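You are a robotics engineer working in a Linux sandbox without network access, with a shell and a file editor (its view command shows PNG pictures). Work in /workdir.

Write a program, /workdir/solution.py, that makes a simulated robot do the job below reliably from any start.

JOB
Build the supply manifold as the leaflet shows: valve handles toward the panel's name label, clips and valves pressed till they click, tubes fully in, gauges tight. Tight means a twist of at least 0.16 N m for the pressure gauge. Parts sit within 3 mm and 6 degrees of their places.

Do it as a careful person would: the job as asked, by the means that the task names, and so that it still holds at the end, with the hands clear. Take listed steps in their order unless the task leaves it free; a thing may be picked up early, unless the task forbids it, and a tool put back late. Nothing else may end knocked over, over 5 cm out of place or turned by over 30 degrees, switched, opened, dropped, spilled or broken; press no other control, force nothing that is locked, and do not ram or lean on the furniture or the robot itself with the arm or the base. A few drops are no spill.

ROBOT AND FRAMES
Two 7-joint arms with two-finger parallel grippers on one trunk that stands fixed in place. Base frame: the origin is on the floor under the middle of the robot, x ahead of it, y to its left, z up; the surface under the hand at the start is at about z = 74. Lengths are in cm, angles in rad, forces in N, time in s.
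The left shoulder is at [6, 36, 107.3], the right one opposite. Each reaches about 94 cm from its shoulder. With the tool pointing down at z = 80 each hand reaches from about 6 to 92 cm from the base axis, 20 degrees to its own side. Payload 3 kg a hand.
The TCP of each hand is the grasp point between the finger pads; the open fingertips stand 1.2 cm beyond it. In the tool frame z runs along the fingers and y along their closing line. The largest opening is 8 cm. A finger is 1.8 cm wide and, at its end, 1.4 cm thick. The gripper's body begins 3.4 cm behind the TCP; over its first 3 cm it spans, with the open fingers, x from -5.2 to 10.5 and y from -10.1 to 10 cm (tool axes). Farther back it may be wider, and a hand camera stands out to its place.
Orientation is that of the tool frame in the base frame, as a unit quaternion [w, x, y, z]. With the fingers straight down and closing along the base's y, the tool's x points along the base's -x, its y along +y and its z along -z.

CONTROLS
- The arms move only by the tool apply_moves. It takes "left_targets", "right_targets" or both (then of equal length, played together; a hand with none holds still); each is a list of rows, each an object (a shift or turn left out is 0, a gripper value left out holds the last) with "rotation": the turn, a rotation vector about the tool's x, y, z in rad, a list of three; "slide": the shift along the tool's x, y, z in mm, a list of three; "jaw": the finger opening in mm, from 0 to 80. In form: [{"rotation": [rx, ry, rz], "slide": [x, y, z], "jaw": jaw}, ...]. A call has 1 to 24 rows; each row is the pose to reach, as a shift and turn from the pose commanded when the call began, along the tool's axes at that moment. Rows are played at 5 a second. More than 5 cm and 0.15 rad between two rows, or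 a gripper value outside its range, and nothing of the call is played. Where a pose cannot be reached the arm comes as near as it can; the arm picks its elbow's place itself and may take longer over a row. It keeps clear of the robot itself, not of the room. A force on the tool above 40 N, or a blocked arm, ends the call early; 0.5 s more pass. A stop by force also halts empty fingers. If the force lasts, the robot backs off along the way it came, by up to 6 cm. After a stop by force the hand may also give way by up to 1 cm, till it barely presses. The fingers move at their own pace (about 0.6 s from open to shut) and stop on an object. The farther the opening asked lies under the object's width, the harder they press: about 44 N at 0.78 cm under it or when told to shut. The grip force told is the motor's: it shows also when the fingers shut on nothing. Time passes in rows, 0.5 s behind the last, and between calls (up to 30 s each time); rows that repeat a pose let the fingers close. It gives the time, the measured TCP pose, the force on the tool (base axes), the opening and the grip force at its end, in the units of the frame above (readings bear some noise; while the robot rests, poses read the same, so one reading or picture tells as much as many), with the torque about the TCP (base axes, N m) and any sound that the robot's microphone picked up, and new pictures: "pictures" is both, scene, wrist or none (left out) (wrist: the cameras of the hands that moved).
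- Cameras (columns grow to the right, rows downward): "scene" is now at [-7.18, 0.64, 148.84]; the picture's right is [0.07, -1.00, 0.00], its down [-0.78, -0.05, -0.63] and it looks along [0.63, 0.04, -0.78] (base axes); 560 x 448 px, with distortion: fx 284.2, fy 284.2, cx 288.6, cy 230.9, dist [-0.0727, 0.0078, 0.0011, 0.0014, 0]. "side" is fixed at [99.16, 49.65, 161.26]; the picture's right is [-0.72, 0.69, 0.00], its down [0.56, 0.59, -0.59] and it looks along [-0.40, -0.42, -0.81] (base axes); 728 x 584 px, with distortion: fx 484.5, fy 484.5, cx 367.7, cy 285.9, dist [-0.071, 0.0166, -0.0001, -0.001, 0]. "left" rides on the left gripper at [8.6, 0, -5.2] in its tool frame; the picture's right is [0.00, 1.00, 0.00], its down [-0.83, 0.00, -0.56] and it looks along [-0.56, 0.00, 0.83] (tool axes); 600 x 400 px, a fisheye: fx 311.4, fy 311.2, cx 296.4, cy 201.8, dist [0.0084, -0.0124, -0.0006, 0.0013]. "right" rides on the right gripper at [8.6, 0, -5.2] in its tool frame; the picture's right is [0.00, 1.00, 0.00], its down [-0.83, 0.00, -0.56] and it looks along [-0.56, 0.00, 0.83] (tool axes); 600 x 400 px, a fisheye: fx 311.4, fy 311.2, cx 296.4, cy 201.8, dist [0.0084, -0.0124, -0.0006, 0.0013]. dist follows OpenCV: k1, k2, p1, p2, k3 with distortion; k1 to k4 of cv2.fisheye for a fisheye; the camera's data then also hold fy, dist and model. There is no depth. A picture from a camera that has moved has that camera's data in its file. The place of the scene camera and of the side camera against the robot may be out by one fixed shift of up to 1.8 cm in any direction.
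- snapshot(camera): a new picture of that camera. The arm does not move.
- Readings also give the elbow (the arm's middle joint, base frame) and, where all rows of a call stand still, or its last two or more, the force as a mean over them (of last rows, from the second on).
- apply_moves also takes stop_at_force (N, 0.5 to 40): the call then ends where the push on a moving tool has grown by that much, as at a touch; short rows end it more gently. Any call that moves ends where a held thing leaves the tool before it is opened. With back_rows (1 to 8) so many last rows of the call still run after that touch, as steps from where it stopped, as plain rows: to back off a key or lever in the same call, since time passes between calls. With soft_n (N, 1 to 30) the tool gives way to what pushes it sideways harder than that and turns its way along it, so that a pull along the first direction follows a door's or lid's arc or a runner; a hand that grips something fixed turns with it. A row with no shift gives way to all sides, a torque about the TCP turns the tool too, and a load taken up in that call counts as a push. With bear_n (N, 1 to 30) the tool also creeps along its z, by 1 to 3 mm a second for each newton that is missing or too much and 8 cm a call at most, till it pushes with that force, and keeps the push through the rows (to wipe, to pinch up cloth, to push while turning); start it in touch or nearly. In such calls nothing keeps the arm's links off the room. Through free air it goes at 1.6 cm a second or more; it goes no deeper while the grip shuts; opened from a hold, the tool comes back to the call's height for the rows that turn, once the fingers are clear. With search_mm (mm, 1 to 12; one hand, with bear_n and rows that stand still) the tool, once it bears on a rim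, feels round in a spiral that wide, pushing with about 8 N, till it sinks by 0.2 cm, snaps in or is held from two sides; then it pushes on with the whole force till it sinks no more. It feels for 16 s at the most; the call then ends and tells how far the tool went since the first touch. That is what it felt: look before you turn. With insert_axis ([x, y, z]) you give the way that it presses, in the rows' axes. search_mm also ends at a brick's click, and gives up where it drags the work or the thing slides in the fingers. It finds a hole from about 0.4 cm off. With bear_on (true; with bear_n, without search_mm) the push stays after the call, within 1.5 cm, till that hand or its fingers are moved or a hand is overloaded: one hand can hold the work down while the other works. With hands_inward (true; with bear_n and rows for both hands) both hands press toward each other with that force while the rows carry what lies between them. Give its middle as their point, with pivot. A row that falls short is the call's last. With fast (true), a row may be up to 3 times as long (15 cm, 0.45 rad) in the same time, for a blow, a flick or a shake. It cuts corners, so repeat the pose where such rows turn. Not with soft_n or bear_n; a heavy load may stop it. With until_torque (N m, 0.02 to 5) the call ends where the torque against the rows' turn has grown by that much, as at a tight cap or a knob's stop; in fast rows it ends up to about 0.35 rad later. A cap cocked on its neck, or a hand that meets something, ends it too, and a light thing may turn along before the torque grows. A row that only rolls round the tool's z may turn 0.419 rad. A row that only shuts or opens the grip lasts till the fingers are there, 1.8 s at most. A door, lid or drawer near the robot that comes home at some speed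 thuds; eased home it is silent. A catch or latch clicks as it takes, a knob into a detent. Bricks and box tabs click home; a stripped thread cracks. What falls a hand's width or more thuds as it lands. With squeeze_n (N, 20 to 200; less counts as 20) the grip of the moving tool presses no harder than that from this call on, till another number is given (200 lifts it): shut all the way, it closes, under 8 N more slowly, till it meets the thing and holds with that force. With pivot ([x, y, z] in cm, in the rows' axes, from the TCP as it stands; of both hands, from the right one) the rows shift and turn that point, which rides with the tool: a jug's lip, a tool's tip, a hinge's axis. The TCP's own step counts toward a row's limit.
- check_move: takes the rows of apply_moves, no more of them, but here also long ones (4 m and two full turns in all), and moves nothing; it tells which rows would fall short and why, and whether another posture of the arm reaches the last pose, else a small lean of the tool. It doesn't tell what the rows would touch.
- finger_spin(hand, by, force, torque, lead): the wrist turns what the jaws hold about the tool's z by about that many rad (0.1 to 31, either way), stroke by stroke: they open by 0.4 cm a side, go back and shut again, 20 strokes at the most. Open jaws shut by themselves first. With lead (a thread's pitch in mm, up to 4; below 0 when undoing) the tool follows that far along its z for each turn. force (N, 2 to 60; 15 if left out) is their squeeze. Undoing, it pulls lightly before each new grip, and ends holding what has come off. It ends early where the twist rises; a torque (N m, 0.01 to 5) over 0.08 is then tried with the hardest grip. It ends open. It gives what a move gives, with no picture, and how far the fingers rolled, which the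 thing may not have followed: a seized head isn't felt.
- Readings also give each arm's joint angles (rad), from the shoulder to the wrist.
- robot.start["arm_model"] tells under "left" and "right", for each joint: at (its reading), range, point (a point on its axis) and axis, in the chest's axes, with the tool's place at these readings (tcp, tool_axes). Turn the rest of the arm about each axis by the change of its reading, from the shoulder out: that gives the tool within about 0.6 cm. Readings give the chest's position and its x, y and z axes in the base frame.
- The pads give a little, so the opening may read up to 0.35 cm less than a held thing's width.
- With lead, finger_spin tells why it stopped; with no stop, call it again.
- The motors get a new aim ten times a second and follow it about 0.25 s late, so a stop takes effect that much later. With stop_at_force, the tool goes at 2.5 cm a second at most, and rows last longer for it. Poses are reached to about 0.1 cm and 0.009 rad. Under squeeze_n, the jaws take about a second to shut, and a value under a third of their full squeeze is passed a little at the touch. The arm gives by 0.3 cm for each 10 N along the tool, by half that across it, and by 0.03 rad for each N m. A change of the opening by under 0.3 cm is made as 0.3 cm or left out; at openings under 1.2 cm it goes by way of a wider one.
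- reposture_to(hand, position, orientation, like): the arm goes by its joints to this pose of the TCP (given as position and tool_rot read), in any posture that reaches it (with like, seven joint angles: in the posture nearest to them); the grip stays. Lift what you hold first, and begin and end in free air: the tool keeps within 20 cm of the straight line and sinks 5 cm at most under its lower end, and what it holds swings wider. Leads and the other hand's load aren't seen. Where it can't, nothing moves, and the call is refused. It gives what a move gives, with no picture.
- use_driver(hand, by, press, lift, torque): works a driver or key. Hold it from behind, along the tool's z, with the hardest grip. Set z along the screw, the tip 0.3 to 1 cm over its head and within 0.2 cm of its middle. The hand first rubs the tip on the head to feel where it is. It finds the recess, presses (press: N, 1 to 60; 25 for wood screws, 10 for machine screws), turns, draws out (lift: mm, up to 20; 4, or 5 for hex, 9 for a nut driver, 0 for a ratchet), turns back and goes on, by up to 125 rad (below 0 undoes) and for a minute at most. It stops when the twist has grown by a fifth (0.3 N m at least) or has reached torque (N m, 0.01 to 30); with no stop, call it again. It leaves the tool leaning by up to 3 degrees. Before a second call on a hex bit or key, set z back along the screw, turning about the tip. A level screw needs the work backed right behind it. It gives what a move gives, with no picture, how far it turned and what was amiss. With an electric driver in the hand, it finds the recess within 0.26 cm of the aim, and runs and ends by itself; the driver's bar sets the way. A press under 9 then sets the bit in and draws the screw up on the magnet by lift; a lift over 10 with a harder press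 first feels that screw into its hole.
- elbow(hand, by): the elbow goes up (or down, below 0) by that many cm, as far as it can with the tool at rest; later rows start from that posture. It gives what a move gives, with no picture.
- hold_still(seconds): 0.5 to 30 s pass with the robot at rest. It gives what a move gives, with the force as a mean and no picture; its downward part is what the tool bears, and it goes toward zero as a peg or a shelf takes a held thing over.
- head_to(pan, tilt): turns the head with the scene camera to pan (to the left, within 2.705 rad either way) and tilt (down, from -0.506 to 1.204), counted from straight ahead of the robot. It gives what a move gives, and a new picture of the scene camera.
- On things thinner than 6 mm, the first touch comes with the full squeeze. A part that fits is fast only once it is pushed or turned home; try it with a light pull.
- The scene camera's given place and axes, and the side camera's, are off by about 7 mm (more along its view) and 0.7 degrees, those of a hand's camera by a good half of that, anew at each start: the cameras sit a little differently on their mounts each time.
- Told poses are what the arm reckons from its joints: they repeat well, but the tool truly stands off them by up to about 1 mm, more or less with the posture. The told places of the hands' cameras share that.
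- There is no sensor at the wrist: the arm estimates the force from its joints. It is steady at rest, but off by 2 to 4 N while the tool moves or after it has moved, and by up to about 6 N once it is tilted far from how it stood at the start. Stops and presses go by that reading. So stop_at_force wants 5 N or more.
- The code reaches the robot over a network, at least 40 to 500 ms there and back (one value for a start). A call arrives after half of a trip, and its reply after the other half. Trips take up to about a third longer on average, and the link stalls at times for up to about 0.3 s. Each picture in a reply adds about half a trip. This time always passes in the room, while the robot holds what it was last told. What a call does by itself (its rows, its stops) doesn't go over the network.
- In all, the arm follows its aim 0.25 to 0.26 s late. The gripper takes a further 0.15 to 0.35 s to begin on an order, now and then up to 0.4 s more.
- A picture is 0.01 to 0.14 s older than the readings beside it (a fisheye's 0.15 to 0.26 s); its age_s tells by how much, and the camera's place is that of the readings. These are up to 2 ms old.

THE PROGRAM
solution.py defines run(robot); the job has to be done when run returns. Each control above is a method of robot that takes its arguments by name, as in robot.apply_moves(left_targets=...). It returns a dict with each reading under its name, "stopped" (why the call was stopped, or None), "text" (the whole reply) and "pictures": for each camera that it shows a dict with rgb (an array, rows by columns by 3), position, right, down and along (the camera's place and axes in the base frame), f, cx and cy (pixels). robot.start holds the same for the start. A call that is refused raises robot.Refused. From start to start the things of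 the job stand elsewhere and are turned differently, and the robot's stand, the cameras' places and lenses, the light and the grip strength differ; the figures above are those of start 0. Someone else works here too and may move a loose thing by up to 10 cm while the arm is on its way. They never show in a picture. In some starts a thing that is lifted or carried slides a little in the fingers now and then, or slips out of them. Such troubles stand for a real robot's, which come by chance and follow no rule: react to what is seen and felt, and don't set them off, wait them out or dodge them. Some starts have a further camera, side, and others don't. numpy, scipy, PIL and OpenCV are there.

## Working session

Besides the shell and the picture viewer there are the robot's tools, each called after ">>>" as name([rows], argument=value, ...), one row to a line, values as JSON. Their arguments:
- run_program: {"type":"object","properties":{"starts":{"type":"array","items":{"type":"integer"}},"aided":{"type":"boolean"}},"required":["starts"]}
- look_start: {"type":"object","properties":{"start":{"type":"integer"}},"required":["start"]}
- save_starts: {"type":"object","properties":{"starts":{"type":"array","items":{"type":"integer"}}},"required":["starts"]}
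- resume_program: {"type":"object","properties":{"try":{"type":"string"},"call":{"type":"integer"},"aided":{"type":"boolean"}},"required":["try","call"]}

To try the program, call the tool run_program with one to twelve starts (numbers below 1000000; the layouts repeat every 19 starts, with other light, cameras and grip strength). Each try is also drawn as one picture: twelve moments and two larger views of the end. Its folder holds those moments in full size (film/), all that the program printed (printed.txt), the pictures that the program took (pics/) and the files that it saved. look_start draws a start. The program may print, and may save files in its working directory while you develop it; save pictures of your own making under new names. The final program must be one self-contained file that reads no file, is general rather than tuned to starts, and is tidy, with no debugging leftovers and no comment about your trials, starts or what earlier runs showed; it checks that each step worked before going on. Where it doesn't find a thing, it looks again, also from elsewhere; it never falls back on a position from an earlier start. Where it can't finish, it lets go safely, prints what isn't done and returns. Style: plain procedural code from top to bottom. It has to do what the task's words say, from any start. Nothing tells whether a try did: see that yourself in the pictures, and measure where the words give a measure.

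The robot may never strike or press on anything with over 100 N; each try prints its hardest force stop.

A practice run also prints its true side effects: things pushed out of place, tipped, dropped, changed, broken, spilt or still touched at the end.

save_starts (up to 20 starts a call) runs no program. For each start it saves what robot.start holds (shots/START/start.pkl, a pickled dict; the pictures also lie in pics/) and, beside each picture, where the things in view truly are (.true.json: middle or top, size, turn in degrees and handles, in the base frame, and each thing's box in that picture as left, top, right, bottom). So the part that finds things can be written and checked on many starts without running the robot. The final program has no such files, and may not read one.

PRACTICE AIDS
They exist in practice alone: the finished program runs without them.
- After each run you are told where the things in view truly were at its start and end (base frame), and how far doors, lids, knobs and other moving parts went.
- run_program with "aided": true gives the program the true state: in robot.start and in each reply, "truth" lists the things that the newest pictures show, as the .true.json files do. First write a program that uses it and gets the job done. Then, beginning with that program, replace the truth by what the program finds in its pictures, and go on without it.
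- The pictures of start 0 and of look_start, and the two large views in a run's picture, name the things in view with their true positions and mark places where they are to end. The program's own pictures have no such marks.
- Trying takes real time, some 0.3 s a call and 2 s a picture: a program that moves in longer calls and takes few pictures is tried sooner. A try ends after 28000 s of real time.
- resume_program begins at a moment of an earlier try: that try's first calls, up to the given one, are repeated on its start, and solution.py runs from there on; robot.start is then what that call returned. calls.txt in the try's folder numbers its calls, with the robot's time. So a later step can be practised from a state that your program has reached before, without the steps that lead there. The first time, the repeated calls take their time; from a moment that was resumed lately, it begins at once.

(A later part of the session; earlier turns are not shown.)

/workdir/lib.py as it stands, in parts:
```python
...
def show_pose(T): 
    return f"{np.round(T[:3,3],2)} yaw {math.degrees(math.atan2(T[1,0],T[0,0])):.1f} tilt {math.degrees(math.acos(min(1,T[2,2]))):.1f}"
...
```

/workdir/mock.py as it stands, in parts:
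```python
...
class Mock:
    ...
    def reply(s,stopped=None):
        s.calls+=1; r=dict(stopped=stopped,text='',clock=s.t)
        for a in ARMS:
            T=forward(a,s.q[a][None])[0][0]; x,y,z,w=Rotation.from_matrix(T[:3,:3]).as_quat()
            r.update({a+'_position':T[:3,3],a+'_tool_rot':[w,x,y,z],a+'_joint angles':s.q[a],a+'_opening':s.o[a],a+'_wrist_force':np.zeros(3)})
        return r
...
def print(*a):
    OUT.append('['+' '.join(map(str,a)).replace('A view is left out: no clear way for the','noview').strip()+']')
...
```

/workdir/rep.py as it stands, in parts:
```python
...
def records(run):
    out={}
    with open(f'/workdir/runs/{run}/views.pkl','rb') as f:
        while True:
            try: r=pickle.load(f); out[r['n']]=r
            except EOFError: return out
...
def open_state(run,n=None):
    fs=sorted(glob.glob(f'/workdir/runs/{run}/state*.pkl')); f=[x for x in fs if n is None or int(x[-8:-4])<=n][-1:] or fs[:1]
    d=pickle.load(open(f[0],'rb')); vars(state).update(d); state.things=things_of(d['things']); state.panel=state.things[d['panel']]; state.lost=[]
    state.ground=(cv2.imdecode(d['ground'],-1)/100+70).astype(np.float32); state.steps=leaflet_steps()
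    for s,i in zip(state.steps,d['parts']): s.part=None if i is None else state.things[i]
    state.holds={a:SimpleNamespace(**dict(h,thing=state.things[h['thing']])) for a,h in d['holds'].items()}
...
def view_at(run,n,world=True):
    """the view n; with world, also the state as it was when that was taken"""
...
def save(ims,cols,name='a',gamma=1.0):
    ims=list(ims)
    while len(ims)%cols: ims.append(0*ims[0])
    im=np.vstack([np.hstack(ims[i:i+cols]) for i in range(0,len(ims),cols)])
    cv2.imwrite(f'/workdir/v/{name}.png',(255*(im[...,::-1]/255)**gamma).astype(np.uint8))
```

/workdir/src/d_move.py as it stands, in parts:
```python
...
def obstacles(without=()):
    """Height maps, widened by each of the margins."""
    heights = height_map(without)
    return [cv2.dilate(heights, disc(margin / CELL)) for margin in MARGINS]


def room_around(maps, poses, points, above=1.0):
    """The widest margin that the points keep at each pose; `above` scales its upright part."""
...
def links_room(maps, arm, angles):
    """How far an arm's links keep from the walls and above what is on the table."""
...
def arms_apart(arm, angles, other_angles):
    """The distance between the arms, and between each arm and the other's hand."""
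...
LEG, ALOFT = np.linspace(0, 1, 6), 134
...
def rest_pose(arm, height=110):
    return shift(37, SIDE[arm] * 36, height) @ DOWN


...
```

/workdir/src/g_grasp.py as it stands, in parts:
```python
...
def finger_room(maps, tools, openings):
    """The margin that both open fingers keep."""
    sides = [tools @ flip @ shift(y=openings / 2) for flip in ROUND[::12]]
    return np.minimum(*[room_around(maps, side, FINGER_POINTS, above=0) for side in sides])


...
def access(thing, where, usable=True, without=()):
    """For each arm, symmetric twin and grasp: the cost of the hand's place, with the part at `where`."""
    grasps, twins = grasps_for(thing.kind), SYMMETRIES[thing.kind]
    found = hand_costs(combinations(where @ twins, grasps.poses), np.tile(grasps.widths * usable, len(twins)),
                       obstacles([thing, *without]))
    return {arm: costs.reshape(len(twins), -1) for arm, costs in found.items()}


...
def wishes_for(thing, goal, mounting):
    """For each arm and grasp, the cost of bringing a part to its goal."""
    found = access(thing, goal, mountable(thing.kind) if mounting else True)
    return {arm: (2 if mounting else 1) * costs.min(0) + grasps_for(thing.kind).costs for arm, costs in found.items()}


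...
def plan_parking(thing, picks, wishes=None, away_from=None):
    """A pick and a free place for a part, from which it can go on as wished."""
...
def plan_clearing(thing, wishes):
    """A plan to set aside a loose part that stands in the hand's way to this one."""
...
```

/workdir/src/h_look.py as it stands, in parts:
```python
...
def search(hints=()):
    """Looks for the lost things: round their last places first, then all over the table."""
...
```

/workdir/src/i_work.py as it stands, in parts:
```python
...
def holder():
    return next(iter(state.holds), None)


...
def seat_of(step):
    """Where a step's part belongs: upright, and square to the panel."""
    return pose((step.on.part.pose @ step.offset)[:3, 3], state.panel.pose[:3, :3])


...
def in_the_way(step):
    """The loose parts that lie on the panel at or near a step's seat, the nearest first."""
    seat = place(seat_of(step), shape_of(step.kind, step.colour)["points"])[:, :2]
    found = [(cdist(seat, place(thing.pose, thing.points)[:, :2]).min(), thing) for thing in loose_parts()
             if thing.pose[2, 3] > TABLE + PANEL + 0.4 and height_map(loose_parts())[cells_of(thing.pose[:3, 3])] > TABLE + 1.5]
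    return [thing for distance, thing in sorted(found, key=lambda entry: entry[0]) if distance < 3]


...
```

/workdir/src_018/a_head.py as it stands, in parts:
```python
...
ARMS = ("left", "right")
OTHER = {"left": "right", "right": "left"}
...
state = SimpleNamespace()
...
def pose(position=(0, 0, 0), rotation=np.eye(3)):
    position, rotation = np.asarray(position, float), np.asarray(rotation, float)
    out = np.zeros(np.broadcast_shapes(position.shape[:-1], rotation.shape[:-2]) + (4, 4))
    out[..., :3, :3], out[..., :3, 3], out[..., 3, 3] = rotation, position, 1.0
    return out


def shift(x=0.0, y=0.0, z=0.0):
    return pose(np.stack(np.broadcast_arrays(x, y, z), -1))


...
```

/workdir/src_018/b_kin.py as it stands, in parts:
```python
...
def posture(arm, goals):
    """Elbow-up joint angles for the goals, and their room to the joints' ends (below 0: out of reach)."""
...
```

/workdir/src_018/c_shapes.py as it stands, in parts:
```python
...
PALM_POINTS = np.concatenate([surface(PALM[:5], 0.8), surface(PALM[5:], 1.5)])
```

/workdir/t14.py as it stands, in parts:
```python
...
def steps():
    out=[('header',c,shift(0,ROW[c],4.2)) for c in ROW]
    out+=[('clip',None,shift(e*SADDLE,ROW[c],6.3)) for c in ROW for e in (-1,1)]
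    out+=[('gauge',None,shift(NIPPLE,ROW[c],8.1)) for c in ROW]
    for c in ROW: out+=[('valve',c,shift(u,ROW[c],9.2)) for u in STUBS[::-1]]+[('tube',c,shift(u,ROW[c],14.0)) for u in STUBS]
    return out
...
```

```bash
cd /workdir; cat src/f_find.py; cat rep.py; cat det.py; cat lib.py
```

```text
# ---------------------------------------------------------------- finding things

def find_table(view):
    """Finds the green table top in a picture from the head; there are walls at its left and behind it."""
    xs, ys = np.meshgrid(np.arange(15, 150.0), np.arange(-115, 115.0), indexing="ij")
    spots = project(view, np.stack([xs, ys, np.full_like(xs, TABLE)], -1))
    red, green, _ = np.moveaxis(sample(cv2.blur(view.light, (3, 3)), *spots), -1, 0)
    patches = ndimage.label(ndimage.binary_opening((sample(view.shares[..., 0], *spots) > 90) & (green > 1.15 * red)))[0]
    top = (patches > 0) & (np.bincount(patches.ravel())[patches] > 400)
    if top.sum() < 3000:
        return False
    state.front, state.back = xs[top.sum(1) > 20][0, 0], xs[top].max()
    state.right, state.left = ys[0, top.sum(0) > 20][[0, -1]]
    state.middle = (state.left + state.right) / 2
    state.table = np.array([box(((state.front + state.back) / 2, state.middle, TABLE - 1),
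                                (state.back - state.front, state.left - state.right, 2), "green")], SOLID)
    return True


def find_leaflet(view):
    """Finds the white leaflet, which leans back on its stand, in a picture from the head."""
    rim = np.array([(0, side, height) for side in (-21, 21) for height in np.linspace(2, 28, 8)]
                   + [(0, side, height) for side in np.linspace(-19, 19, 10) for height in (0, 30)])
    inward = np.where(np.abs(rim[:, 1:2]) > 20, -np.sign(rim[:, 1:2]) * Y, np.sign(15 - rim[:, 2:]) * Z)
    white = cv2.GaussianBlur(view.shares[..., COLOURS.index("white")], (0, 0), 1)
    spots = shift(*np.meshgrid(np.arange(state.front + 20, state.back - 10), state.middle + np.arange(-40, 41)), TABLE)
    found = []
    for yaw in turn(Z, np.linspace(-0.5, 0.5, 21)):
        poses = spots.reshape(-1, 4, 4) @ yaw @ turn(Y, LEAN)
        inner, outer = (sample(white, *project(view, place(poses, rim + way * inward))).mean(1) for way in (1, -1.5))
        found.append(((inner - outer).max(), poses[(inner - outer).argmax()]))
    contrast, where = max(found, key=lambda entry: entry[0])
    return [new_thing("leaflet", None, where)] if contrast > 60 else []


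VOXEL = 0.4
SIGHTS = [Z] + [(turn(Z, step * math.pi / 3 + lean) @ turn(Y, lean))[:3, 2] for lean in (0.4, 0.7) for step in range(6)]


def evidence(views):
    """For a grid of places over the table, how often the views show each material there."""
    corner = np.array([state.front - 3, state.right, TABLE + VOXEL / 2])
    counts = (155, int((state.left - state.right) / VOXEL), 23)
    grid = (corner + VOXEL * np.stack(np.indices(counts), -1)).astype(np.float32).reshape(-1, counts[2], 3)
    shares = np.zeros((len(grid), counts[2], len(COLOURS)), np.float32)
    for view in views:
        distance = norm(grid[:, 5] - camera_pose(view)[:3, 3])
        free = open_pixels(view)
        near = np.nonzero((distance < 58) & (sample(free, *project(view, grid[:, 5].reshape(counts[:2] + (3,)))).ravel() > 0))[0]
        shown = view.shares * free[..., None]
        for part in np.array_split(near, 3) if len(near) > 2 else ():
            weight = (30 / np.maximum(distance[part], 25)).astype(np.float32) ** 2
            shares[part] += sample(shown, *project(view, grid[part])) * weight[:, None, None]
    seen = shares.sum(2) / 255
    shares = np.moveaxis(shares / (255 * (seen + 0.1)[..., None]), -1, 0).reshape(-1, *counts)
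    return SimpleNamespace(corner=corner, shares=np.ascontiguousarray(shares), seen=seen.reshape(counts))


def flat_guesses(volume, kind):
    """Poses at which a wooden slab's rim stands out from the green table, the likeliest first."""
    half = shape_of(kind, None)["solids"]["half"][0]
    green, wood = volume.shares[:2, :, :, int(2 * half[2] / VOXEL)]
    offsets = VOXEL * np.stack(np.mgrid[-55:56, -55:56], -1)
    yaws, scores = turn(Z, np.arange(0, math.pi, 0.04)), []
    for yaw in yaws:
        beyond = (np.abs(offsets @ yaw[:2, :2]) - half[:2]).max(-1)
        kernel = -np.sign(beyond) * (np.abs(beyond) < 1.5)
        scores.append(cv2.filter2D(wood - green, -1, kernel / np.abs(kernel).sum()))
    best, scores = np.argmax(scores, 0), np.max(scores, 0)
    peaks = np.argwhere((scores == ndimage.maximum_filter(scores, 9)) & (scores > 0.15))
    for cell in sorted(map(tuple, peaks), key=lambda cell: -scores[cell]):
        for flip in ROUND[::12]:
            yield shift(*volume.corner[:2] + VOXEL * np.array(cell), TABLE) @ yaws[best[cell]] @ flip, scores[cell]


def resting_poses(kind):
    """The ways that a thing may stand or lie on the table, on a board, across its edge or on the panel."""
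    lying, levels = turn(X, math.pi / 2), (0, BOARD / 2, BOARD, PANEL)
    turns = {"header": turn(X, np.array([0, 0.5, -0.5, math.pi / 2, -math.pi / 2])),
             "clip": [np.eye(4), turn(X, 0.3), turn(Y, 0.5), turn(Y, math.pi / 2)],
             "gauge": [np.eye(4), turn(X, math.pi), lying, turn(X, 1.0)],
             "valve": [np.eye(4), *turn(Y, math.pi / 2) @ turn(Z, np.array([0.5, 0.1, -0.4, -1.0, -1.57]))],
             "tube": [np.eye(4), lying]}[kind]
    lowest = [place(turned, shape_of(kind, "red")["dense"])[:, 2].min() for turned in turns]
    return [moved(turned, (TABLE + level - low) * Z) for turned, low in zip(turns, lowest) for level in levels]


@functools.lru_cache(None)
def signatures(kind, colour):
    """For each resting pose and each material: places round the thing, and the evidence to expect there."""
    shape, chance, found = shape_of(kind, colour), np.random.default_rng(0), []
    for rest in resting_poses(kind):
        solids, marks = placed(rest, shape["solids"]), {}
        for material in set(solids["colour"]) - {len(COLOURS) - 1}:
            points = surface(solids[solids["colour"] == material], 2 * shape["spacing"])
            points = points[(points[:, 2] > TABLE) & (points[:, 2] < TABLE + 8.5)]
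            if len(points):
                points = chance.choice(points, 96) + chance.normal(0, [0.7, 0.7, 0.4], (96, 3)) * shape["spacing"] * 4
                points[:, 2] = TABLE + VOXEL * (np.clip((points[:, 2] - TABLE) // VOXEL, 0, 22) + 0.5)
                first = [cast(solids, points + 40 * sight, np.tile(-sight, (96, 1)))[1] for sight in SIGHTS]
                expected = np.mean([(index >= 0) & (solids["colour"][index] == material) for index in first], 0)
                if expected.std() > 0.08:
                    marks[material] = points, expected.astype(np.float32)
        found.append((rest, marks))
    return found


def agreement(observed, expected):
    """Concordance of each row with the expected values: 1 when alike, 0 when unrelated."""
    mean = observed.mean(1)
    spread = (observed * observed).mean(1) - mean ** 2 + expected.var() + (mean - expected.mean()) ** 2
    return 2 * (observed @ (expected - expected.mean())) / len(expected) / spread


def guesses(volume, kind, colour, taken):
    """Poses at which the evidence looks like the thing, the likeliest first; `taken` marks places to pass over."""
    size = shape_of(kind, colour)["size"]
    stride = 1 if size < 8 else 2
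    yaws = turn(Z, np.linspace(0, 2 * math.pi, math.ceil(6.3 * size), endpoint=False))
    counts = volume.seen.shape
    poses, scores = [], []
    for rest, marks in signatures(kind, colour):
        level = min(int((rest[2, 3] - TABLE) / VOXEL), 22)
        filled = volume.shares[list(marks), :, :, level].sum(0)
        cells = stride * np.argwhere(((filled > 0.45) & ~taken[:, :, level])[::stride, ::stride])
        starts = (cells @ [counts[1] * counts[2], counts[2]])[:, None]
        for yaw in yaws if len(cells) else ():
            score = 0
            for material, (points, expected) in marks.items():
                steps = np.rint((place(yaw, points) - volume.corner * Z) / VOXEL).astype(int)
                steps = steps @ [counts[1] * counts[2], counts[2], 1]
                score = score + agreement(volume.shares[material].take(starts + steps, mode="clip"), expected) / len(marks)
            best = np.argsort(-score)[:60]
            poses.append(moved(yaw @ rest, np.pad(volume.corner[:2] + VOXEL * cells[best], ((0, 0), (0, 1)))))
            scores.append(score[best])
    if not poses:
        return
    poses, scores = np.concatenate(poses), np.concatenate(scores)
    order = np.argsort(-scores)[:(scores > 0.2).sum()]
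    poses, scores, twins = poses[order], scores[order], combinations(either_way_up(kind), SYMMETRIES[kind])
    while len(poses):
        yield poses[0], scores[0]
        near = np.nonzero(norm(poses[:, :3, 3] - poses[0, :3, 3]) < max(1.6, size / 4))[0]
        alike = np.einsum("nij,sij->ns", poses[near, :3, :3], (poses[0] @ twins)[:, :3, :3]).max(1) > 2.6
        poses, scores = np.delete(poses, near[alike], 0), np.delete(scores, near[alike])


def best_views(views, thing, count):
    """The nearest views that have the thing in sight."""
    points = place(thing.pose, thing.points[::7])
    worth = [in_sight(view, points).mean() / norm(view.told[:3, 3] - thing.pose[:3, 3]) for view in views]
    return [views[index] for index in np.argsort(worth)[::-1][:count] if worth[index] > 0]


def standing():
    """The known things that no hand carries."""
    return [thing for thing in state.things if not among(thing, [hold.thing for hold in state.holds.values()])]


def neighbours(thing, reach=12):
    return [other for other in standing()
            if other is not thing and norm(other.pose[:3, 3] - thing.pose[:3, 3]) < thing.size + other.size + reach]


def overlap(thing, other):
    """How deep two things reach into each other."""
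    if norm(other.pose[:3, 3] - thing.pose[:3, 3]) > thing.size + other.size:
        return 0.0
    points = np.concatenate([thing.points, thing.solids["pose"][:, :3, 3]])
    return -distance_to(placed(other.pose, other.solids), place(thing.pose, points)).min()


def perched(thing, other):
    """Whether a part stands upright on the panel's pins, or on what is mounted."""
    return (other.mounted or other.kind == "panel") and abs(thing.pose[2, 2]) > 0.98 and thing.pose[2, 3] > TABLE + 6


def flat_prior(thing, give=3.0):
    """The prior of a panel or a board: it lies flat on the table."""
    flat = shift(*thing.pose[:2, 3], TABLE) @ turn(Z, math.atan2(thing.pose[1, 0], thing.pose[0, 0]))
    return prior(thing, flat, flat, [give, give, 0.03, 0.001, 0.001, give / 12])


def swing_to(axis, goal):
    """The least turn that takes an axis to a direction."""
    across = np.cross(axis, goal)
    return spin(unit(across) * math.atan2(norm(across), axis @ goal))


def levelled(thing, where):
    """The turn nearest to `where` in which a part rests on level ground."""
    turned = pose(rotation=where[:3, :3])
    axis = turned[:3, 2] if thing.kind in ("valve", "tube", "gauge") else turned[:3, np.abs(turned[2, :3]).argmax()]
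    if abs(axis[2]) > 0.75 or thing.kind in ("clip", "header"):
        return swing_to(axis, np.sign(axis[2]) * Z) @ turned
    return turned if thing.kind == "gauge" else swing_to(axis, unit(axis * [1, 1, 0])) @ turned


def resting_prior(thing, give=0.5):
    """The prior of a loose part; where the ground under it is level, it rests squarely on that."""
    points, centre = place(thing.pose, thing.dense), thing.pose[:3, 3]
    under = floor_map()[cells_of(points)]
    if under.max() > TABLE + PANEL + 0.3:
        return prior(thing, thing.pose, shift(*centre), [give, give, 0.1] + [0.05] * 3)
    leaning = any(other.kind in PARTS and overlap(thing, other) > -0.15 for other in neighbours(thing, 0))
    if leaning or under[norm(points[:, :2] - centre[:2]) < 0.5].min() < under.max() - 0.05 and not on_peg(thing):
        lifted = moved(thing.pose, Z * np.clip((under - points[:, 2]).max() - 0.1, 0, 0.3))
        return prior(thing, lifted, shift(*centre), [give, give, 0.2] + [0.15] * 3)
    turned, ground = levelled(thing, thing.pose), TABLE + BOARD if on_peg(thing) else under.max()
    body = thing.dense[thing.dense[:, 1] > -1.4] if thing.kind == "valve" else thing.dense
    flat = moved(turned, np.append(centre[:2], ground - place(turned, body)[:, 2].min()))
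    if thing.kind in ("valve", "tube", "gauge") and abs(flat[2, 2]) < 0.75:
        return prior(thing, flat, frame(flat[:3, 3], Z, flat[:3, 2]), [give, give, 0.04, 0.3, 0.02, 0.2])
    return prior(thing, flat, shift(*flat[:3, 3]), [give, give, 0.02, 0.004, 0.004, 0.2])


def on_peg(thing):
    upright = thing.kind in ("valve", "tube", "gauge") and abs(thing.pose[2, 2]) > 0.95
    return upright and any(norm(peg - thing.pose[:2, 3]) < 0.6 for peg in state.pegs)


def floor_map():
    """The height of what the parts lie on."""
    return height_map([thing for thing in state.things if thing.kind in PARTS and not thing.mounted])


def mark_pegs():
    """Enters the boards' pegs in the ground; the parts that stand on them tell which way round a board lies."""
    tubes = [thing.pose[:2, 3] for thing in state.things if thing.kind == "tube"]
    for board in (thing for thing in state.things if thing.kind == "board" and tubes):
        ways = [place(board.pose, PEGS * [across, along, 1])[:, :2] for across in (1, -1) for along in (1, -1)]
        state.pegs += list(max(ways, key=lambda pegs: (cdist(pegs, tubes) < 0.8).sum()))
    for peg in state.pegs:
        points = surface(np.array([rod((*peg, TABLE + BOARD), 0.65, 2 * PEG)], SOLID), CELL / 2)
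        np.maximum.at(state.ground, cells_of(points), points[:, 2].astype(np.float32))


def settle(views, thing, reaches):
    """Fits one thing to the views and notes how well they bear it out."""
    views = best_views(views, thing, 8)
    nudges = [view.nudge for view in views]
    flat = [flat_prior(thing)] if thing.kind in ("panel", "board") else []
    thing.support, thing.border = support(refine(views, [thing], neighbours(thing), reaches, flat))
    for view, nudge in zip(views, nudges):
        view.nudge = nudge


def occupied(volume):
    """The voxels that known things fill."""
    taken = np.zeros(volume.seen.shape, bool)
    for thing in state.things:
        cells = np.rint((place(thing.pose, thing.dense) - volume.corner) / VOXEL).astype(int)
        taken[tuple(cells[((cells >= 0) & (cells < taken.shape)).all(1)].T)] = True
    return ndimage.binary_fill_holes(ndimage.binary_dilation(taken)) | cloth(volume)[..., None]


def cloth(volume):
    """Where the red rag lies: red that is broader than any part."""
    red = (volume.shares[COLOURS.index("red"), :, :, 1:6].mean(2) > 0.4).astype(np.uint8)
    return cv2.dilate(cv2.erode(cv2.morphologyEx(red, cv2.MORPH_CLOSE, disc(2)), disc(8)), disc(15)) > 0


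def mark_cloth(volume):
    spots = volume.corner[:2] + VOXEL * np.argwhere(cloth(volume))
    covered = np.zeros(CELLS, np.uint8)
    covered[cells_of(spots)] = 1
    state.ground = np.maximum(state.ground, cv2.dilate(covered, disc(2)) * np.float32(TABLE + 5))


def find(volume, views, kind, wanted, hints=()):
    """Adds things of a kind to the known things: at most `wanted` of each colour. `hints` are poses to try first."""
    reaches = (7, 5, 3, 3, 2) if kind in PARTS else (14, 10, 7, 4, 3)
    taken, tried = occupied(volume), []
    for colour, count in wanted.items():
        offered = guesses(volume, kind, colour, taken) if kind in PARTS else flat_guesses(volume, kind)
        for where, score in itertools.chain(((hint, 0.3) for hint in hints), itertools.islice(offered, 12 + 8 * count)):
            sure = pick_apart([thing for thing in tried if thing.support > SURE and thing.colour == colour], wanted)
            if len(sure) == count and score < 0.85 * min(other.score for other in sure):
                break
            thing = new_thing(kind, colour, where)
            settle(views, thing, reaches)
            thing.score = score
            if kind in REVERSIBLE and thing.pose[2, 2] < 0:
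                thing.pose = thing.pose @ FLIP
            solid = [other for other in state.things if not perched(thing, other)]
            if thing.support > LIKELY and all(overlap(thing, other) < 0.5 for other in solid):
                tried.append(thing)
    state.things += pick_apart(tried, wanted)


SURE, LIKELY = 0.55, 0.35


def pick_apart(things, wanted):
    """The best borne out of the things that do not claim the same place."""
    kept = []
    for thing in sorted(things, key=lambda thing: -thing.support - 0.3 * thing.score):
        if (sum(other.colour == thing.colour for other in kept) < wanted[thing.colour]
                and all(overlap(thing, other) < 0.4 for other in kept)):
            kept.append(thing)
    return kept
"""offline replay helpers for executor runs"""
from lib import *
from crop import picfiles
def records(run):
    out={}
    with open(f'/workdir/runs/{run}/views.pkl','rb') as f:
        while True:
            try: r=pickle.load(f); out[r['n']]=r
            except EOFError: return out
def things_of(light):
    out=[]
    for t in light:
        n=new_thing(t['kind'],t['colour'],t['pose']); vars(n).update(t); out.append(n)
    return out
def open_state(run,n=None):
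    fs=sorted(glob.glob(f'/workdir/runs/{run}/state*.pkl')); f=[x for x in fs if n is None or int(x[-8:-4])<=n][-1:] or fs[:1]
    d=pickle.load(open(f[0],'rb')); vars(state).update(d); state.things=things_of(d['things']); state.panel=state.things[d['panel']]; state.lost=[]
    state.ground=(cv2.imdecode(d['ground'],-1)/100+70).astype(np.float32); state.steps=leaflet_steps()
    for s,i in zip(state.steps,d['parts']): s.part=None if i is None else state.things[i]
    state.holds={a:SimpleNamespace(**dict(h,thing=state.things[h['thing']])) for a,h in d['holds'].items()}
_cache={}
def view_at(run,n,world=True):
    """the view n; with world, also the state as it was when that was taken"""
    if run not in _cache: _cache[run]=records(run),picfiles(run)
    r=_cache[run][0][n]
    if world:
        open_state(run,n); state.things=things_of(r['things']); state.panel=[t for t in state.things if t.kind=='panel'][0]; state.mount=dict(r['mount'])
        state.holds={a:SimpleNamespace(thing=state.things[i],grasp=g,width=w) for a,(i,g,w) in r['holds'].items()}
        state.reply={}
        for a,T in r['tool'].items():
            x,y,z,w=Rotation.from_matrix(T[:3,:3]).as_quat(); state.reply[a+'_position']=T[:3,3]; state.reply[a+'_tool_rot']=[w,x,y,z]
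    v=new_view(r['arm'],load_pic(_cache[run][1][n]),r['hands'],[(state.things[i] if world else None,s) for i,s in r['loads']]); v.n=n
    return read_colours(v)
def flat(v,T,w,res):
    xs,ys=np.meshgrid(np.arange(-w*res,w*res+1)/res,-np.arange(-w*res,w*res+1)/res)
    P=place(T,np.stack([xs,ys,0*xs],-1).reshape(-1,3)).reshape(xs.shape+(3,)); c,r=project(v,P)
    return cv2.remap((v.rgb*state.gain[v.camera]).clip(0,255).astype(np.uint8),c.astype(np.float32),r.astype(np.float32),cv2.INTER_CUBIC)
def save(ims,cols,name='a',gamma=1.0):
    ims=list(ims)
    while len(ims)%cols: ims.append(0*ims[0])
    im=np.vstack([np.hstack(ims[i:i+cols]) for i in range(0,len(ims),cols)])
    cv2.imwrite(f'/workdir/v/{name}.png',(255*(im[...,::-1]/255)**gamma).astype(np.uint8))
from lib import *
def detect(n):
    views=open_run(n); t=time.time()
    state.things=find_leaflet(state.scene)
    vol=evidence(views)
    find(vol,views,'panel',{None:1}); panel=state.things[-1]
    refine(views,[panel],(),(10,8,6,4,3),[flat_prior(panel)],True)
    leaf=state.things[0]; leaf.score=1; leaf.support,leaf.border=support(refine(best_views(views,leaf,10),[leaf],[panel],(16,12,8,5,3)))
    vol=evidence(views)
    for kind,w in (('board',{None:2}),('header',dict(red=1,blue=1)),('tube',dict(red=3,blue=3)),('gauge',{None:2}),('valve',dict(red=3,blue=3)),('clip',{None:4})):
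        find(vol,views,kind,w)
    refine(views,state.things[1:],state.things[:1],(3,2),[flat_prior(t) for t in state.things if t.kind in('board','panel')],True)
    pickle.dump(([v.nudge for v in views],[(x.kind,x.colour,x.pose,x.score,x.support) for x in state.things],state.mount),open(f'det/{n}.pkl','wb'))
    return time.time()-t
def loaded(n):
    views=open_run(n); nud,th,state.mount=pickle.load(open(f'det/{n}.pkl','rb'))
    for v,k in zip(views,nud): v.nudge=k
    state.things=[]
    for k,c,p,sc,su in th:
        t=new_thing(k,c,p); t.score,t.support=sc,su; state.things.append(t)
    return views
def report(n):
    nud,th,mount=pickle.load(open(f'det/{n}.pkl','rb')); out=[]; worst=0
    for t in truth_of(n):
        kind=[k for k in SHAPES if k in t['name']][0]; col=t['name'].split()[0]; col=col if col in ROW else None
        off={'panel':(0,0,3.35),'header':(0,0,1.15),'valve':(0,-0.65,0)}.get(kind,(0,0,0))
        c=[x for x in th if x[0]==kind and x[1]==col]
        if not c: out.append('MISSING '+t['name']); continue
        d=[place(x[2],[off])[0]-t['centre'] for x in c]; k=np.argmin(norm(np.array(d))); tilt=math.degrees(math.acos(np.clip(c[k][2][2,2],-1,1)))
        dt=min(abs(tilt-t['tilt']),abs(180-tilt-t['tilt']) if kind in('valve','clip','tube') else 999)
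        if norm(d[k])>0.3 or dt>4: out.append(f"{t['name']} {np.round(d[k],1)} tilt {tilt:.0f}/{t['tilt']}")
        else: worst=max(worst,norm(d[k]))
    low=' '.join(f'{x[0]}:{x[4]:.2f}' for x in th if x[4]<0.6)
    leaf=th[0][2]
    print(n,len(th),f'w{worst:.2f} leaf z{leaf[2,3]-74:.1f}',low,'|',' ; '.join(out))
if __name__=='__main__':
    for n in map(int,sys.argv[1:]): detect(n)
"""dev: loads the solution's parts into this module"""
import glob as _g, os as _o
for _f in sorted(_g.glob('/workdir/src/[a-w]_*.py')):
    exec(compile(open(_f).read(),_f,'exec'))
import json,pickle,glob,time,sys
from PIL import Image
from montage import montage
def load_pic(path):
    d=json.load(open(path[:-4]+'.json')); d['rgb']=np.array(Image.open(path).convert('RGB')); d['path']=path
    return d
def truth_of(n):
    for cam in ('scene','side','left','right'):
        p=f'/workdir/shots/{n%19}/pics/000_{cam}.true.json'
        if _o.path.exists(p):
            t=json.load(open(p))['things']
            if len(t)>=16: return t
    return json.load(open(f'/workdir/shots/{n%19}/pics/000_scene.true.json'))['things']
PAL=np.array([(40,140,60),(235,205,160),(255,170,0),(255,0,255),(255,0,0),(0,60,255),(0,0,0),(255,255,255),(128,128,128)],float)
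def reset():
    state.mount={k:np.eye(4) for k in ('left','right','scene')}; state.gain={}
    state.table=np.array([box((80,0,73),(90,150,2),'green')],SOLID)
TOLD=frame((8.68,0,-5.11),(-0.563,0,0.8265),Y)
def run_views(run):
    """views of a run that saved shots.pkl"""
    d=f'/workdir/runs/{run}'
    S=pickle.load(open(d+'/shots.pkl','rb'))
    fs=[f for f in sorted(glob.glob(d+'/pics/*.png')) if ('left' in f or 'right' in f) and '/000_' not in f]
    pics=[load_pic(f) for f in fs]; views=[]
    for s in S:
        p=min(pics,key=lambda p:norm(np.subtract(p['position'],s['position']))+norm(np.subtract(p['along'],s['along']))) if 'rgb' not in s else s
        hands=np.concatenate([hand_solids(s['tool'][a],s['opening'][a],a==s['arm']) for a in ARMS])
        v=new_view(s['arm'],p,hands); v.tag=s.get('tag'); v.meta=s; views.append(v)
    for a in ARMS:
        if any(v.camera==a for v in views): state.gain[a]=white_balance([v.rgb for v in views if v.camera==a])
    for v in views: read_colours(v)
    return views
def truth_things(n,tilt=2):
    out=[]
    for t in truth_of(n):
        c=np.array(t['centre']);R=turn(Z,math.radians(t['yaw']));name=t['name'];col=name.split()[0]
        if t['tilt']>tilt: continue
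        if 'panel' in name: out.append(new_thing('panel',None,shift(c[0],c[1],74)@R))
        elif 'header' in name: out.append(new_thing('header',col,shift(c[0],c[1],c[2]-1.12)@R))
        elif 'tube' in name: out.append(new_thing('tube',col,shift(*c)@R))
        elif 'clip' in name: out.append(new_thing('clip',None,shift(*c)@R))
        elif 'gauge' in name: out.append(new_thing('gauge',None,shift(*c)@R))
        elif 'valve' in name: out.append(new_thing('valve',col,shift(*c)@R@shift(y=0.65)))
    return out
def overlay(view,things,others=(),scale=2,crop=None,flip=True,reach=2):
    solids,firsts=scenery([*things,*others]); e=expected_edges(view,things,solids,firsts)
    im=np.sqrt(view.light).clip(0,255).astype(np.uint8)
    im=cv2.resize(im,None,fx=scale,fy=scale,interpolation=cv2.INTER_CUBIC)
    if len(e.points):
        find_edges(e,reach); c,r=project(view,e.points)
        for x,y,o,k in zip(c,r,e.offsets,e.clear):
            col=(255,0,255) if k<0.15 else (0,255,0) if abs(o)<0.8 else (255,255,0) if o>0 else (0,255,255)
            cv2.circle(im,(int(((x+0.5)*scale-0.5)*16),int(((y+0.5)*scale-0.5)*16)),14,col,-1,cv2.LINE_AA,4)
    if crop is not None:
        c,r=project(view,np.array([crop[0]])); h=crop[1]*scale
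        im=cv2.getRectSubPix(im,(2*h,2*h),(float(c[0]*scale),float(r[0]*scale)))
    return im[::-1,::-1].copy() if flip else im
def show_pose(T): 
    return f"{np.round(T[:3,3],2)} yaw {math.degrees(math.atan2(T[1,0],T[0,0])):.1f} tilt {math.degrees(math.acos(min(1,T[2,2]))):.1f}"
RUNS={**{n:f'013_start{n}' for n in (3,7,8)},**{n:f'014_start{n}' for n in (0,1,2,4,5,6,9,10,11,12,13,14)},**{n:f'015_start{n}' for n in (15,16,17,18)}}
def open_run(n,close=False):
    reset(); views=run_views(RUNS[n])
    f=sorted(glob.glob(f'/workdir/runs/{RUNS[n]}/pics/*_scene.png'))[-1]
    v=new_view('scene',load_pic(f),None); state.gain['scene']=white_balance([v.rgb]); read_colours(v); find_table(v); state.scene=v
    state.things=[]
    return [v for v in views if close or v.tag!='close']
np.set_printoptions(linewidth=220,suppress=True,legacy='1.25')
def calibrate_truth(n,views):
    """calibrates mounts on the true panel; gives the true things"""
    th=truth_things(n); panel=[t for t in th if t.kind=='panel'][0]
    refine(views,[panel],(),(12,10,8,6,4,3,3),[(panel,panel.pose,[3,3,0.1,0.003,0.003,0.2])],True)
    return th
def rectified(views,T,w,h,res=20,med=True):
    """median picture on the plane z=0 of pose T, x right, y up"""
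    xs,ys=np.meshgrid(np.arange(-w*res,w*res+1)/res,-np.arange(-h*res,h*res+1)/res)
    P=place(T,np.stack([xs,ys,0*xs],-1).reshape(-1,3)).reshape(xs.shape+(3,))
    st=[]
    for v in views:
        c,r=project(v,P); ok=(sample(open_pixels(v),c,r)>0)&(norm(P-v.told[:3,3])<45)
        im=np.sqrt(sample(v.light,c,r)); im[~ok]=np.nan
        if ok.any(): st.append(im)
    import warnings
    with warnings.catch_warnings():
        warnings.simplefilter('ignore'); im=np.nan_to_num(np.nanmedian(st,0)).clip(0,255).astype(np.uint8)
    im=im.copy()
    for k in range(-int(w),int(w)+1):
        x=int((k+w)*res); cv2.line(im,(x,0),(x,12 if k%5==0 else 5),(255,255,0),1)
        if k%5==0: cv2.putText(im,str(k),(x-8,26),0,0.45,(255,255,0),1)
    for k in range(-int(h),int(h)+1):
        y=int((h-k)*res); cv2.line(im,(0,y),(12 if k%5==0 else 5,y),(255,255,0),1)
        if k%5==0: cv2.putText(im,str(k),(14,y+4),0,0.45,(255,255,0),1)
    return im
```

```bash
cd /workdir; export OMP_NUM_THREADS=1 OPENBLAS_NUM_THREADS=1; for s in 380 381 382 383 384 385 387 391; do echo -n "$s: "; grep '^plan_step.* header\|^fit_held: header\|^handover\|DONE header' runs/019_start$s/log.txt | python3 -c "
import sys,re
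n=0
for l in sys.stdin:
    if 'DONE' in l:
        n+=1
        if n==2: break
    elif l.startswith('plan'): print(' P',re.search(r'cost \S+',l)[0],re.search(r'grasp \[.*?\]',l)[0],re.search(r'lean \d+',l)[0],'' if 'mounting True' in l else 'park',end='')
    elif l.startswith('hand'): print(' H',re.search(r'take \[.*?\]',l)[0],end='')
    else:
        m=re.search(r'tool \[(.*?)\] r\[(.*?)\]',l); r=[float(x) for x in m[2].split()]; d=[float(x) for x in m[1].split()]
        if abs(r[1])>1.5 or max(map(abs,d))>0.3: print(' !',d,r[1],end='')
print()"; done; cat > t28.py <<'EOF'
from rep import *
v=view_at('019_start381',151); open_state('019_start381',150); state.reply.update({a+'_opening':3.8 for a in ARMS})
for t in state.things:
    if t.kind=='header' or -30<t.pose[1,3]<-5: print(t.kind,t.colour,show_pose(t.pose))
h=[t for t in state.things if t.kind=='header' and not t.mounted][0]; seat=seat_of(state.steps[1])
w=wishes_for(h,seat,True); a=access(h,h.pose); print({k:v.min() for k,v in w.items()},{k:v.min() for k,v in a.items()})
print(plan_parking(h,a,w).cost, plan_clearing(h,w).cost, [t.kind for t in in_the_way(state.steps[1])])
save([v.rgb[::-1,::-1]],1)
EOF
python3 t28.py
```

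```text
380:  P cost 7.3 grasp [ 5.34 -1.26  0.  ] lean 15  H take [-1.5  0.   0.8] ! [-0.02, -0.05, -0.02] -1.7 P cost 2.3 grasp [-0.3  0.   1.3] lean 0 
381:  P cost 1.3 grasp [-0.3  0.   0.8] lean 0  ! [-0.03, 0.02, 0.01] 1.7 P cost 4.9 grasp [5.74 0.   1.26] lean 15  ! [0.09, 0.02, 0.22] -20.6
382:  P cost 4.9 grasp [-3.34  0.    1.26] lean 29  ! [0.05, -0.1, 0.17] -6.8 P cost 5.2 grasp [5.74 0.   1.26] lean 15  ! [0.04, 0.02, 0.05] -7.5 ! [0.01, -0.01, -0.0] -7.6 ! [0.11, -0.05, -0.01] -3.6 ! [-0.13, 0.04, 0.18] -9.0
383:  P cost 2.6 grasp [2.74 0.   1.26] lean 15  P cost 2.5 grasp [-0.3  0.   1.3] lean 0 
384:  P cost 1.8 grasp [2.4 0.  0.8] lean 0  P cost 5.5 grasp [5.74 0.   1.26] lean 15  ! [0.04, 0.02, 0.05] -12.4 ! [0.09, -0.01, 0.1] -13.3
385:  P cost 1.1 grasp [-0.3  0.   1.3] lean 0  P cost 2.8 grasp [-0.3  0.   1.3] lean 7 
387:  P cost 5.5 grasp [-0.3  0.   0.8] lean 0 park P cost 1.7 grasp [-0.3  0.   0.8] lean 0  ! [0.75, 0.03, 0.02] 0.5 P cost 3.0 grasp [2.4 0.  1.3] lean 0 
391:  P cost 0.9 grasp [-0.3  0.   0.8] lean 0  P cost 2.8 grasp [-1.5  0.   1.3] lean 0  P cost 2.9 grasp [-1.5  0.   1.3] lean 0 
header red [56.45  3.68 78.39] yaw -0.9 tilt 0.1
clip None [ 40.21 -20.72  74.9 ] yaw -38.1 tilt 90.1
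header blue [58.37 -7.21 79.66] yaw 11.2 tilt 47.3
tube blue [ 55.18 -16.92  74.99] yaw 2.9 tilt 89.1
tube blue [ 61.96 -22.17  77.77] yaw 172.8 tilt 0.2
tube blue [ 48.47 -15.49  74.98] yaw -6.5 tilt 89.3
gauge None [ 70.09 -17.71  76.28] yaw -139.4 tilt 0.1
valve blue [ 61.64 -28.08  77.81] yaw -92.3 tilt 0.1
valve blue [ 52.44 -23.25  76.21] yaw -151.8 tilt 90.3
valve blue [ 50.97 -15.94  75.81] yaw 165.7 tilt 89.7
clip None [ 58.62 -16.41  74.63] yaw 28.3 tilt 0.0
{'left': 1.9976270843979957, 'right': 1.7518776816476938} {'left': inf, 'right': inf}
inf inf ['header']
```

```bash
cd /workdir; export OMP_NUM_THREADS=1 OPENBLAS_NUM_THREADS=1; awk '/cost 7.2 valve at . 44.84/{f=1} f' runs/019_start385/log.txt | grep -v '^  #\|^astray' | head -14 | cut -c1-240; cat > t29.py <<'EOF'
from rep import *
run='019_start385'; R=records(run); n=max(k for k in R if k<=600); v=view_at(run,n); open_state(run,599); state.reply.update({a+'_opening':3.8 for a in ARMS})
arm=holder(); h=state.holds[arm]; step=[s for s in state.steps if not s.part][0]; T=(seat_of(step)@h.grasp)[None]; maps=obstacles()
print(arm,np.round(h.grasp,2),np.round(T[0],2))
for back in (0,2,4): print(finger_room(maps,T@shift(z=-back),np.array([3.5])),room_around(maps,T@shift(z=-back),PALM_POINTS))
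a,r=posture(arm,T); print(a,r,links_room(maps,arm,a),arms_apart(arm,a,posture(OTHER[arm],rest_pose(OTHER[arm],ALOFT)[None])[0]))
print(show_pose(state.panel.pose))
EOF
python3 t29.py; python3 crop.py 019_start380 2 1.5 100 50 500 400 671 673
```

```text
plan_step: 1.0s cost 7.2 valve at [ 44.84 -31.59  75.66] r[100.5  38.4 134.6] right w2.60 grasp [ 0.59  0.34 -2.08] r[ 19.6 -73.2  25.6] lean 28 way ('[-0.   0.   2.6] r[-109.6  142.8    0. ]', 2.3) mounting True goal [64.43 11.4  83.35] r[
fit_held: valve sup 0.72 moved in tool [ 0.05  0.05 -0.02] r[ 0.   0.2 -0.4] now [ 44.74 -31.55  79.77] r[103.   35.9 136.5] T[err [-0.11  0.04  0.02] dyaw 1 tilt 77/78 z 79.6]
pick: DONE
handover right [62.83  4.17 93.32] r[ -12.8  -41.6 -115.1] take [-0.   0.   2.6] r[-109.6  142.8    0. ] 2.598539603567372 2.2335346
fit_held: valve sup 0.62 moved in tool [ 0.01 -0.01 -0.01] r[ 0.6 -1.1  0.1] now [62.94  4.14 93.29] r[ -13.5  -42.4 -114.3] T[err [-0.07 -0.02 -0.  ] dyaw 0 tilt 37/37 z 93.1]
fit_held: valve sup 0.82 moved in tool [ 0.13  0.09 -0.09] r[ 1.7 -2.3  1.1] now [62.95  4.21 93.34] r[ -14.5  -46.2 -114.6] T[err [-0.02 -0.02  0.07] dyaw -1 tilt 40/39 z 93.1]
hand_over: DONE
!! bring_within_grasp: the valve is not gripped in a way that suits its place
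!! advance: the valve is not gripped in a way that suits its place
== checkpoint 599
!! bring_within_grasp: the valve is not gripped in a way that suits its place
!! advance: the valve is not gripped in a way that suits its place
== checkpoint 600
!! bring_within_grasp: the valve is not gripped in a way that suits its place
left [[-0.24 -0.97 -0.04  0.12]
 [-0.97  0.24 -0.03  0.1 ]
 [ 0.04  0.03 -1.    2.5 ]
 [ 0.    0.    0.    1.  ]] [[-0.92  0.39 -0.03 64.51]
 [ 0.39  0.92  0.04 11.27]
 [ 0.04  0.03 -1.   85.85]
 [ 0.    0.    0.    1.  ]]
[0.] [2.]
[2.] [2.]
[2.] [2.]
[[ 0.40526656  0.55604436  0.          1.84884414 -0.04092071  0.77778698  0.03546245]] [1.17183564] [7.85380659] [38.30669534]
[67.69  7.92 74.08] yaw -98.9 tilt 0.1
```

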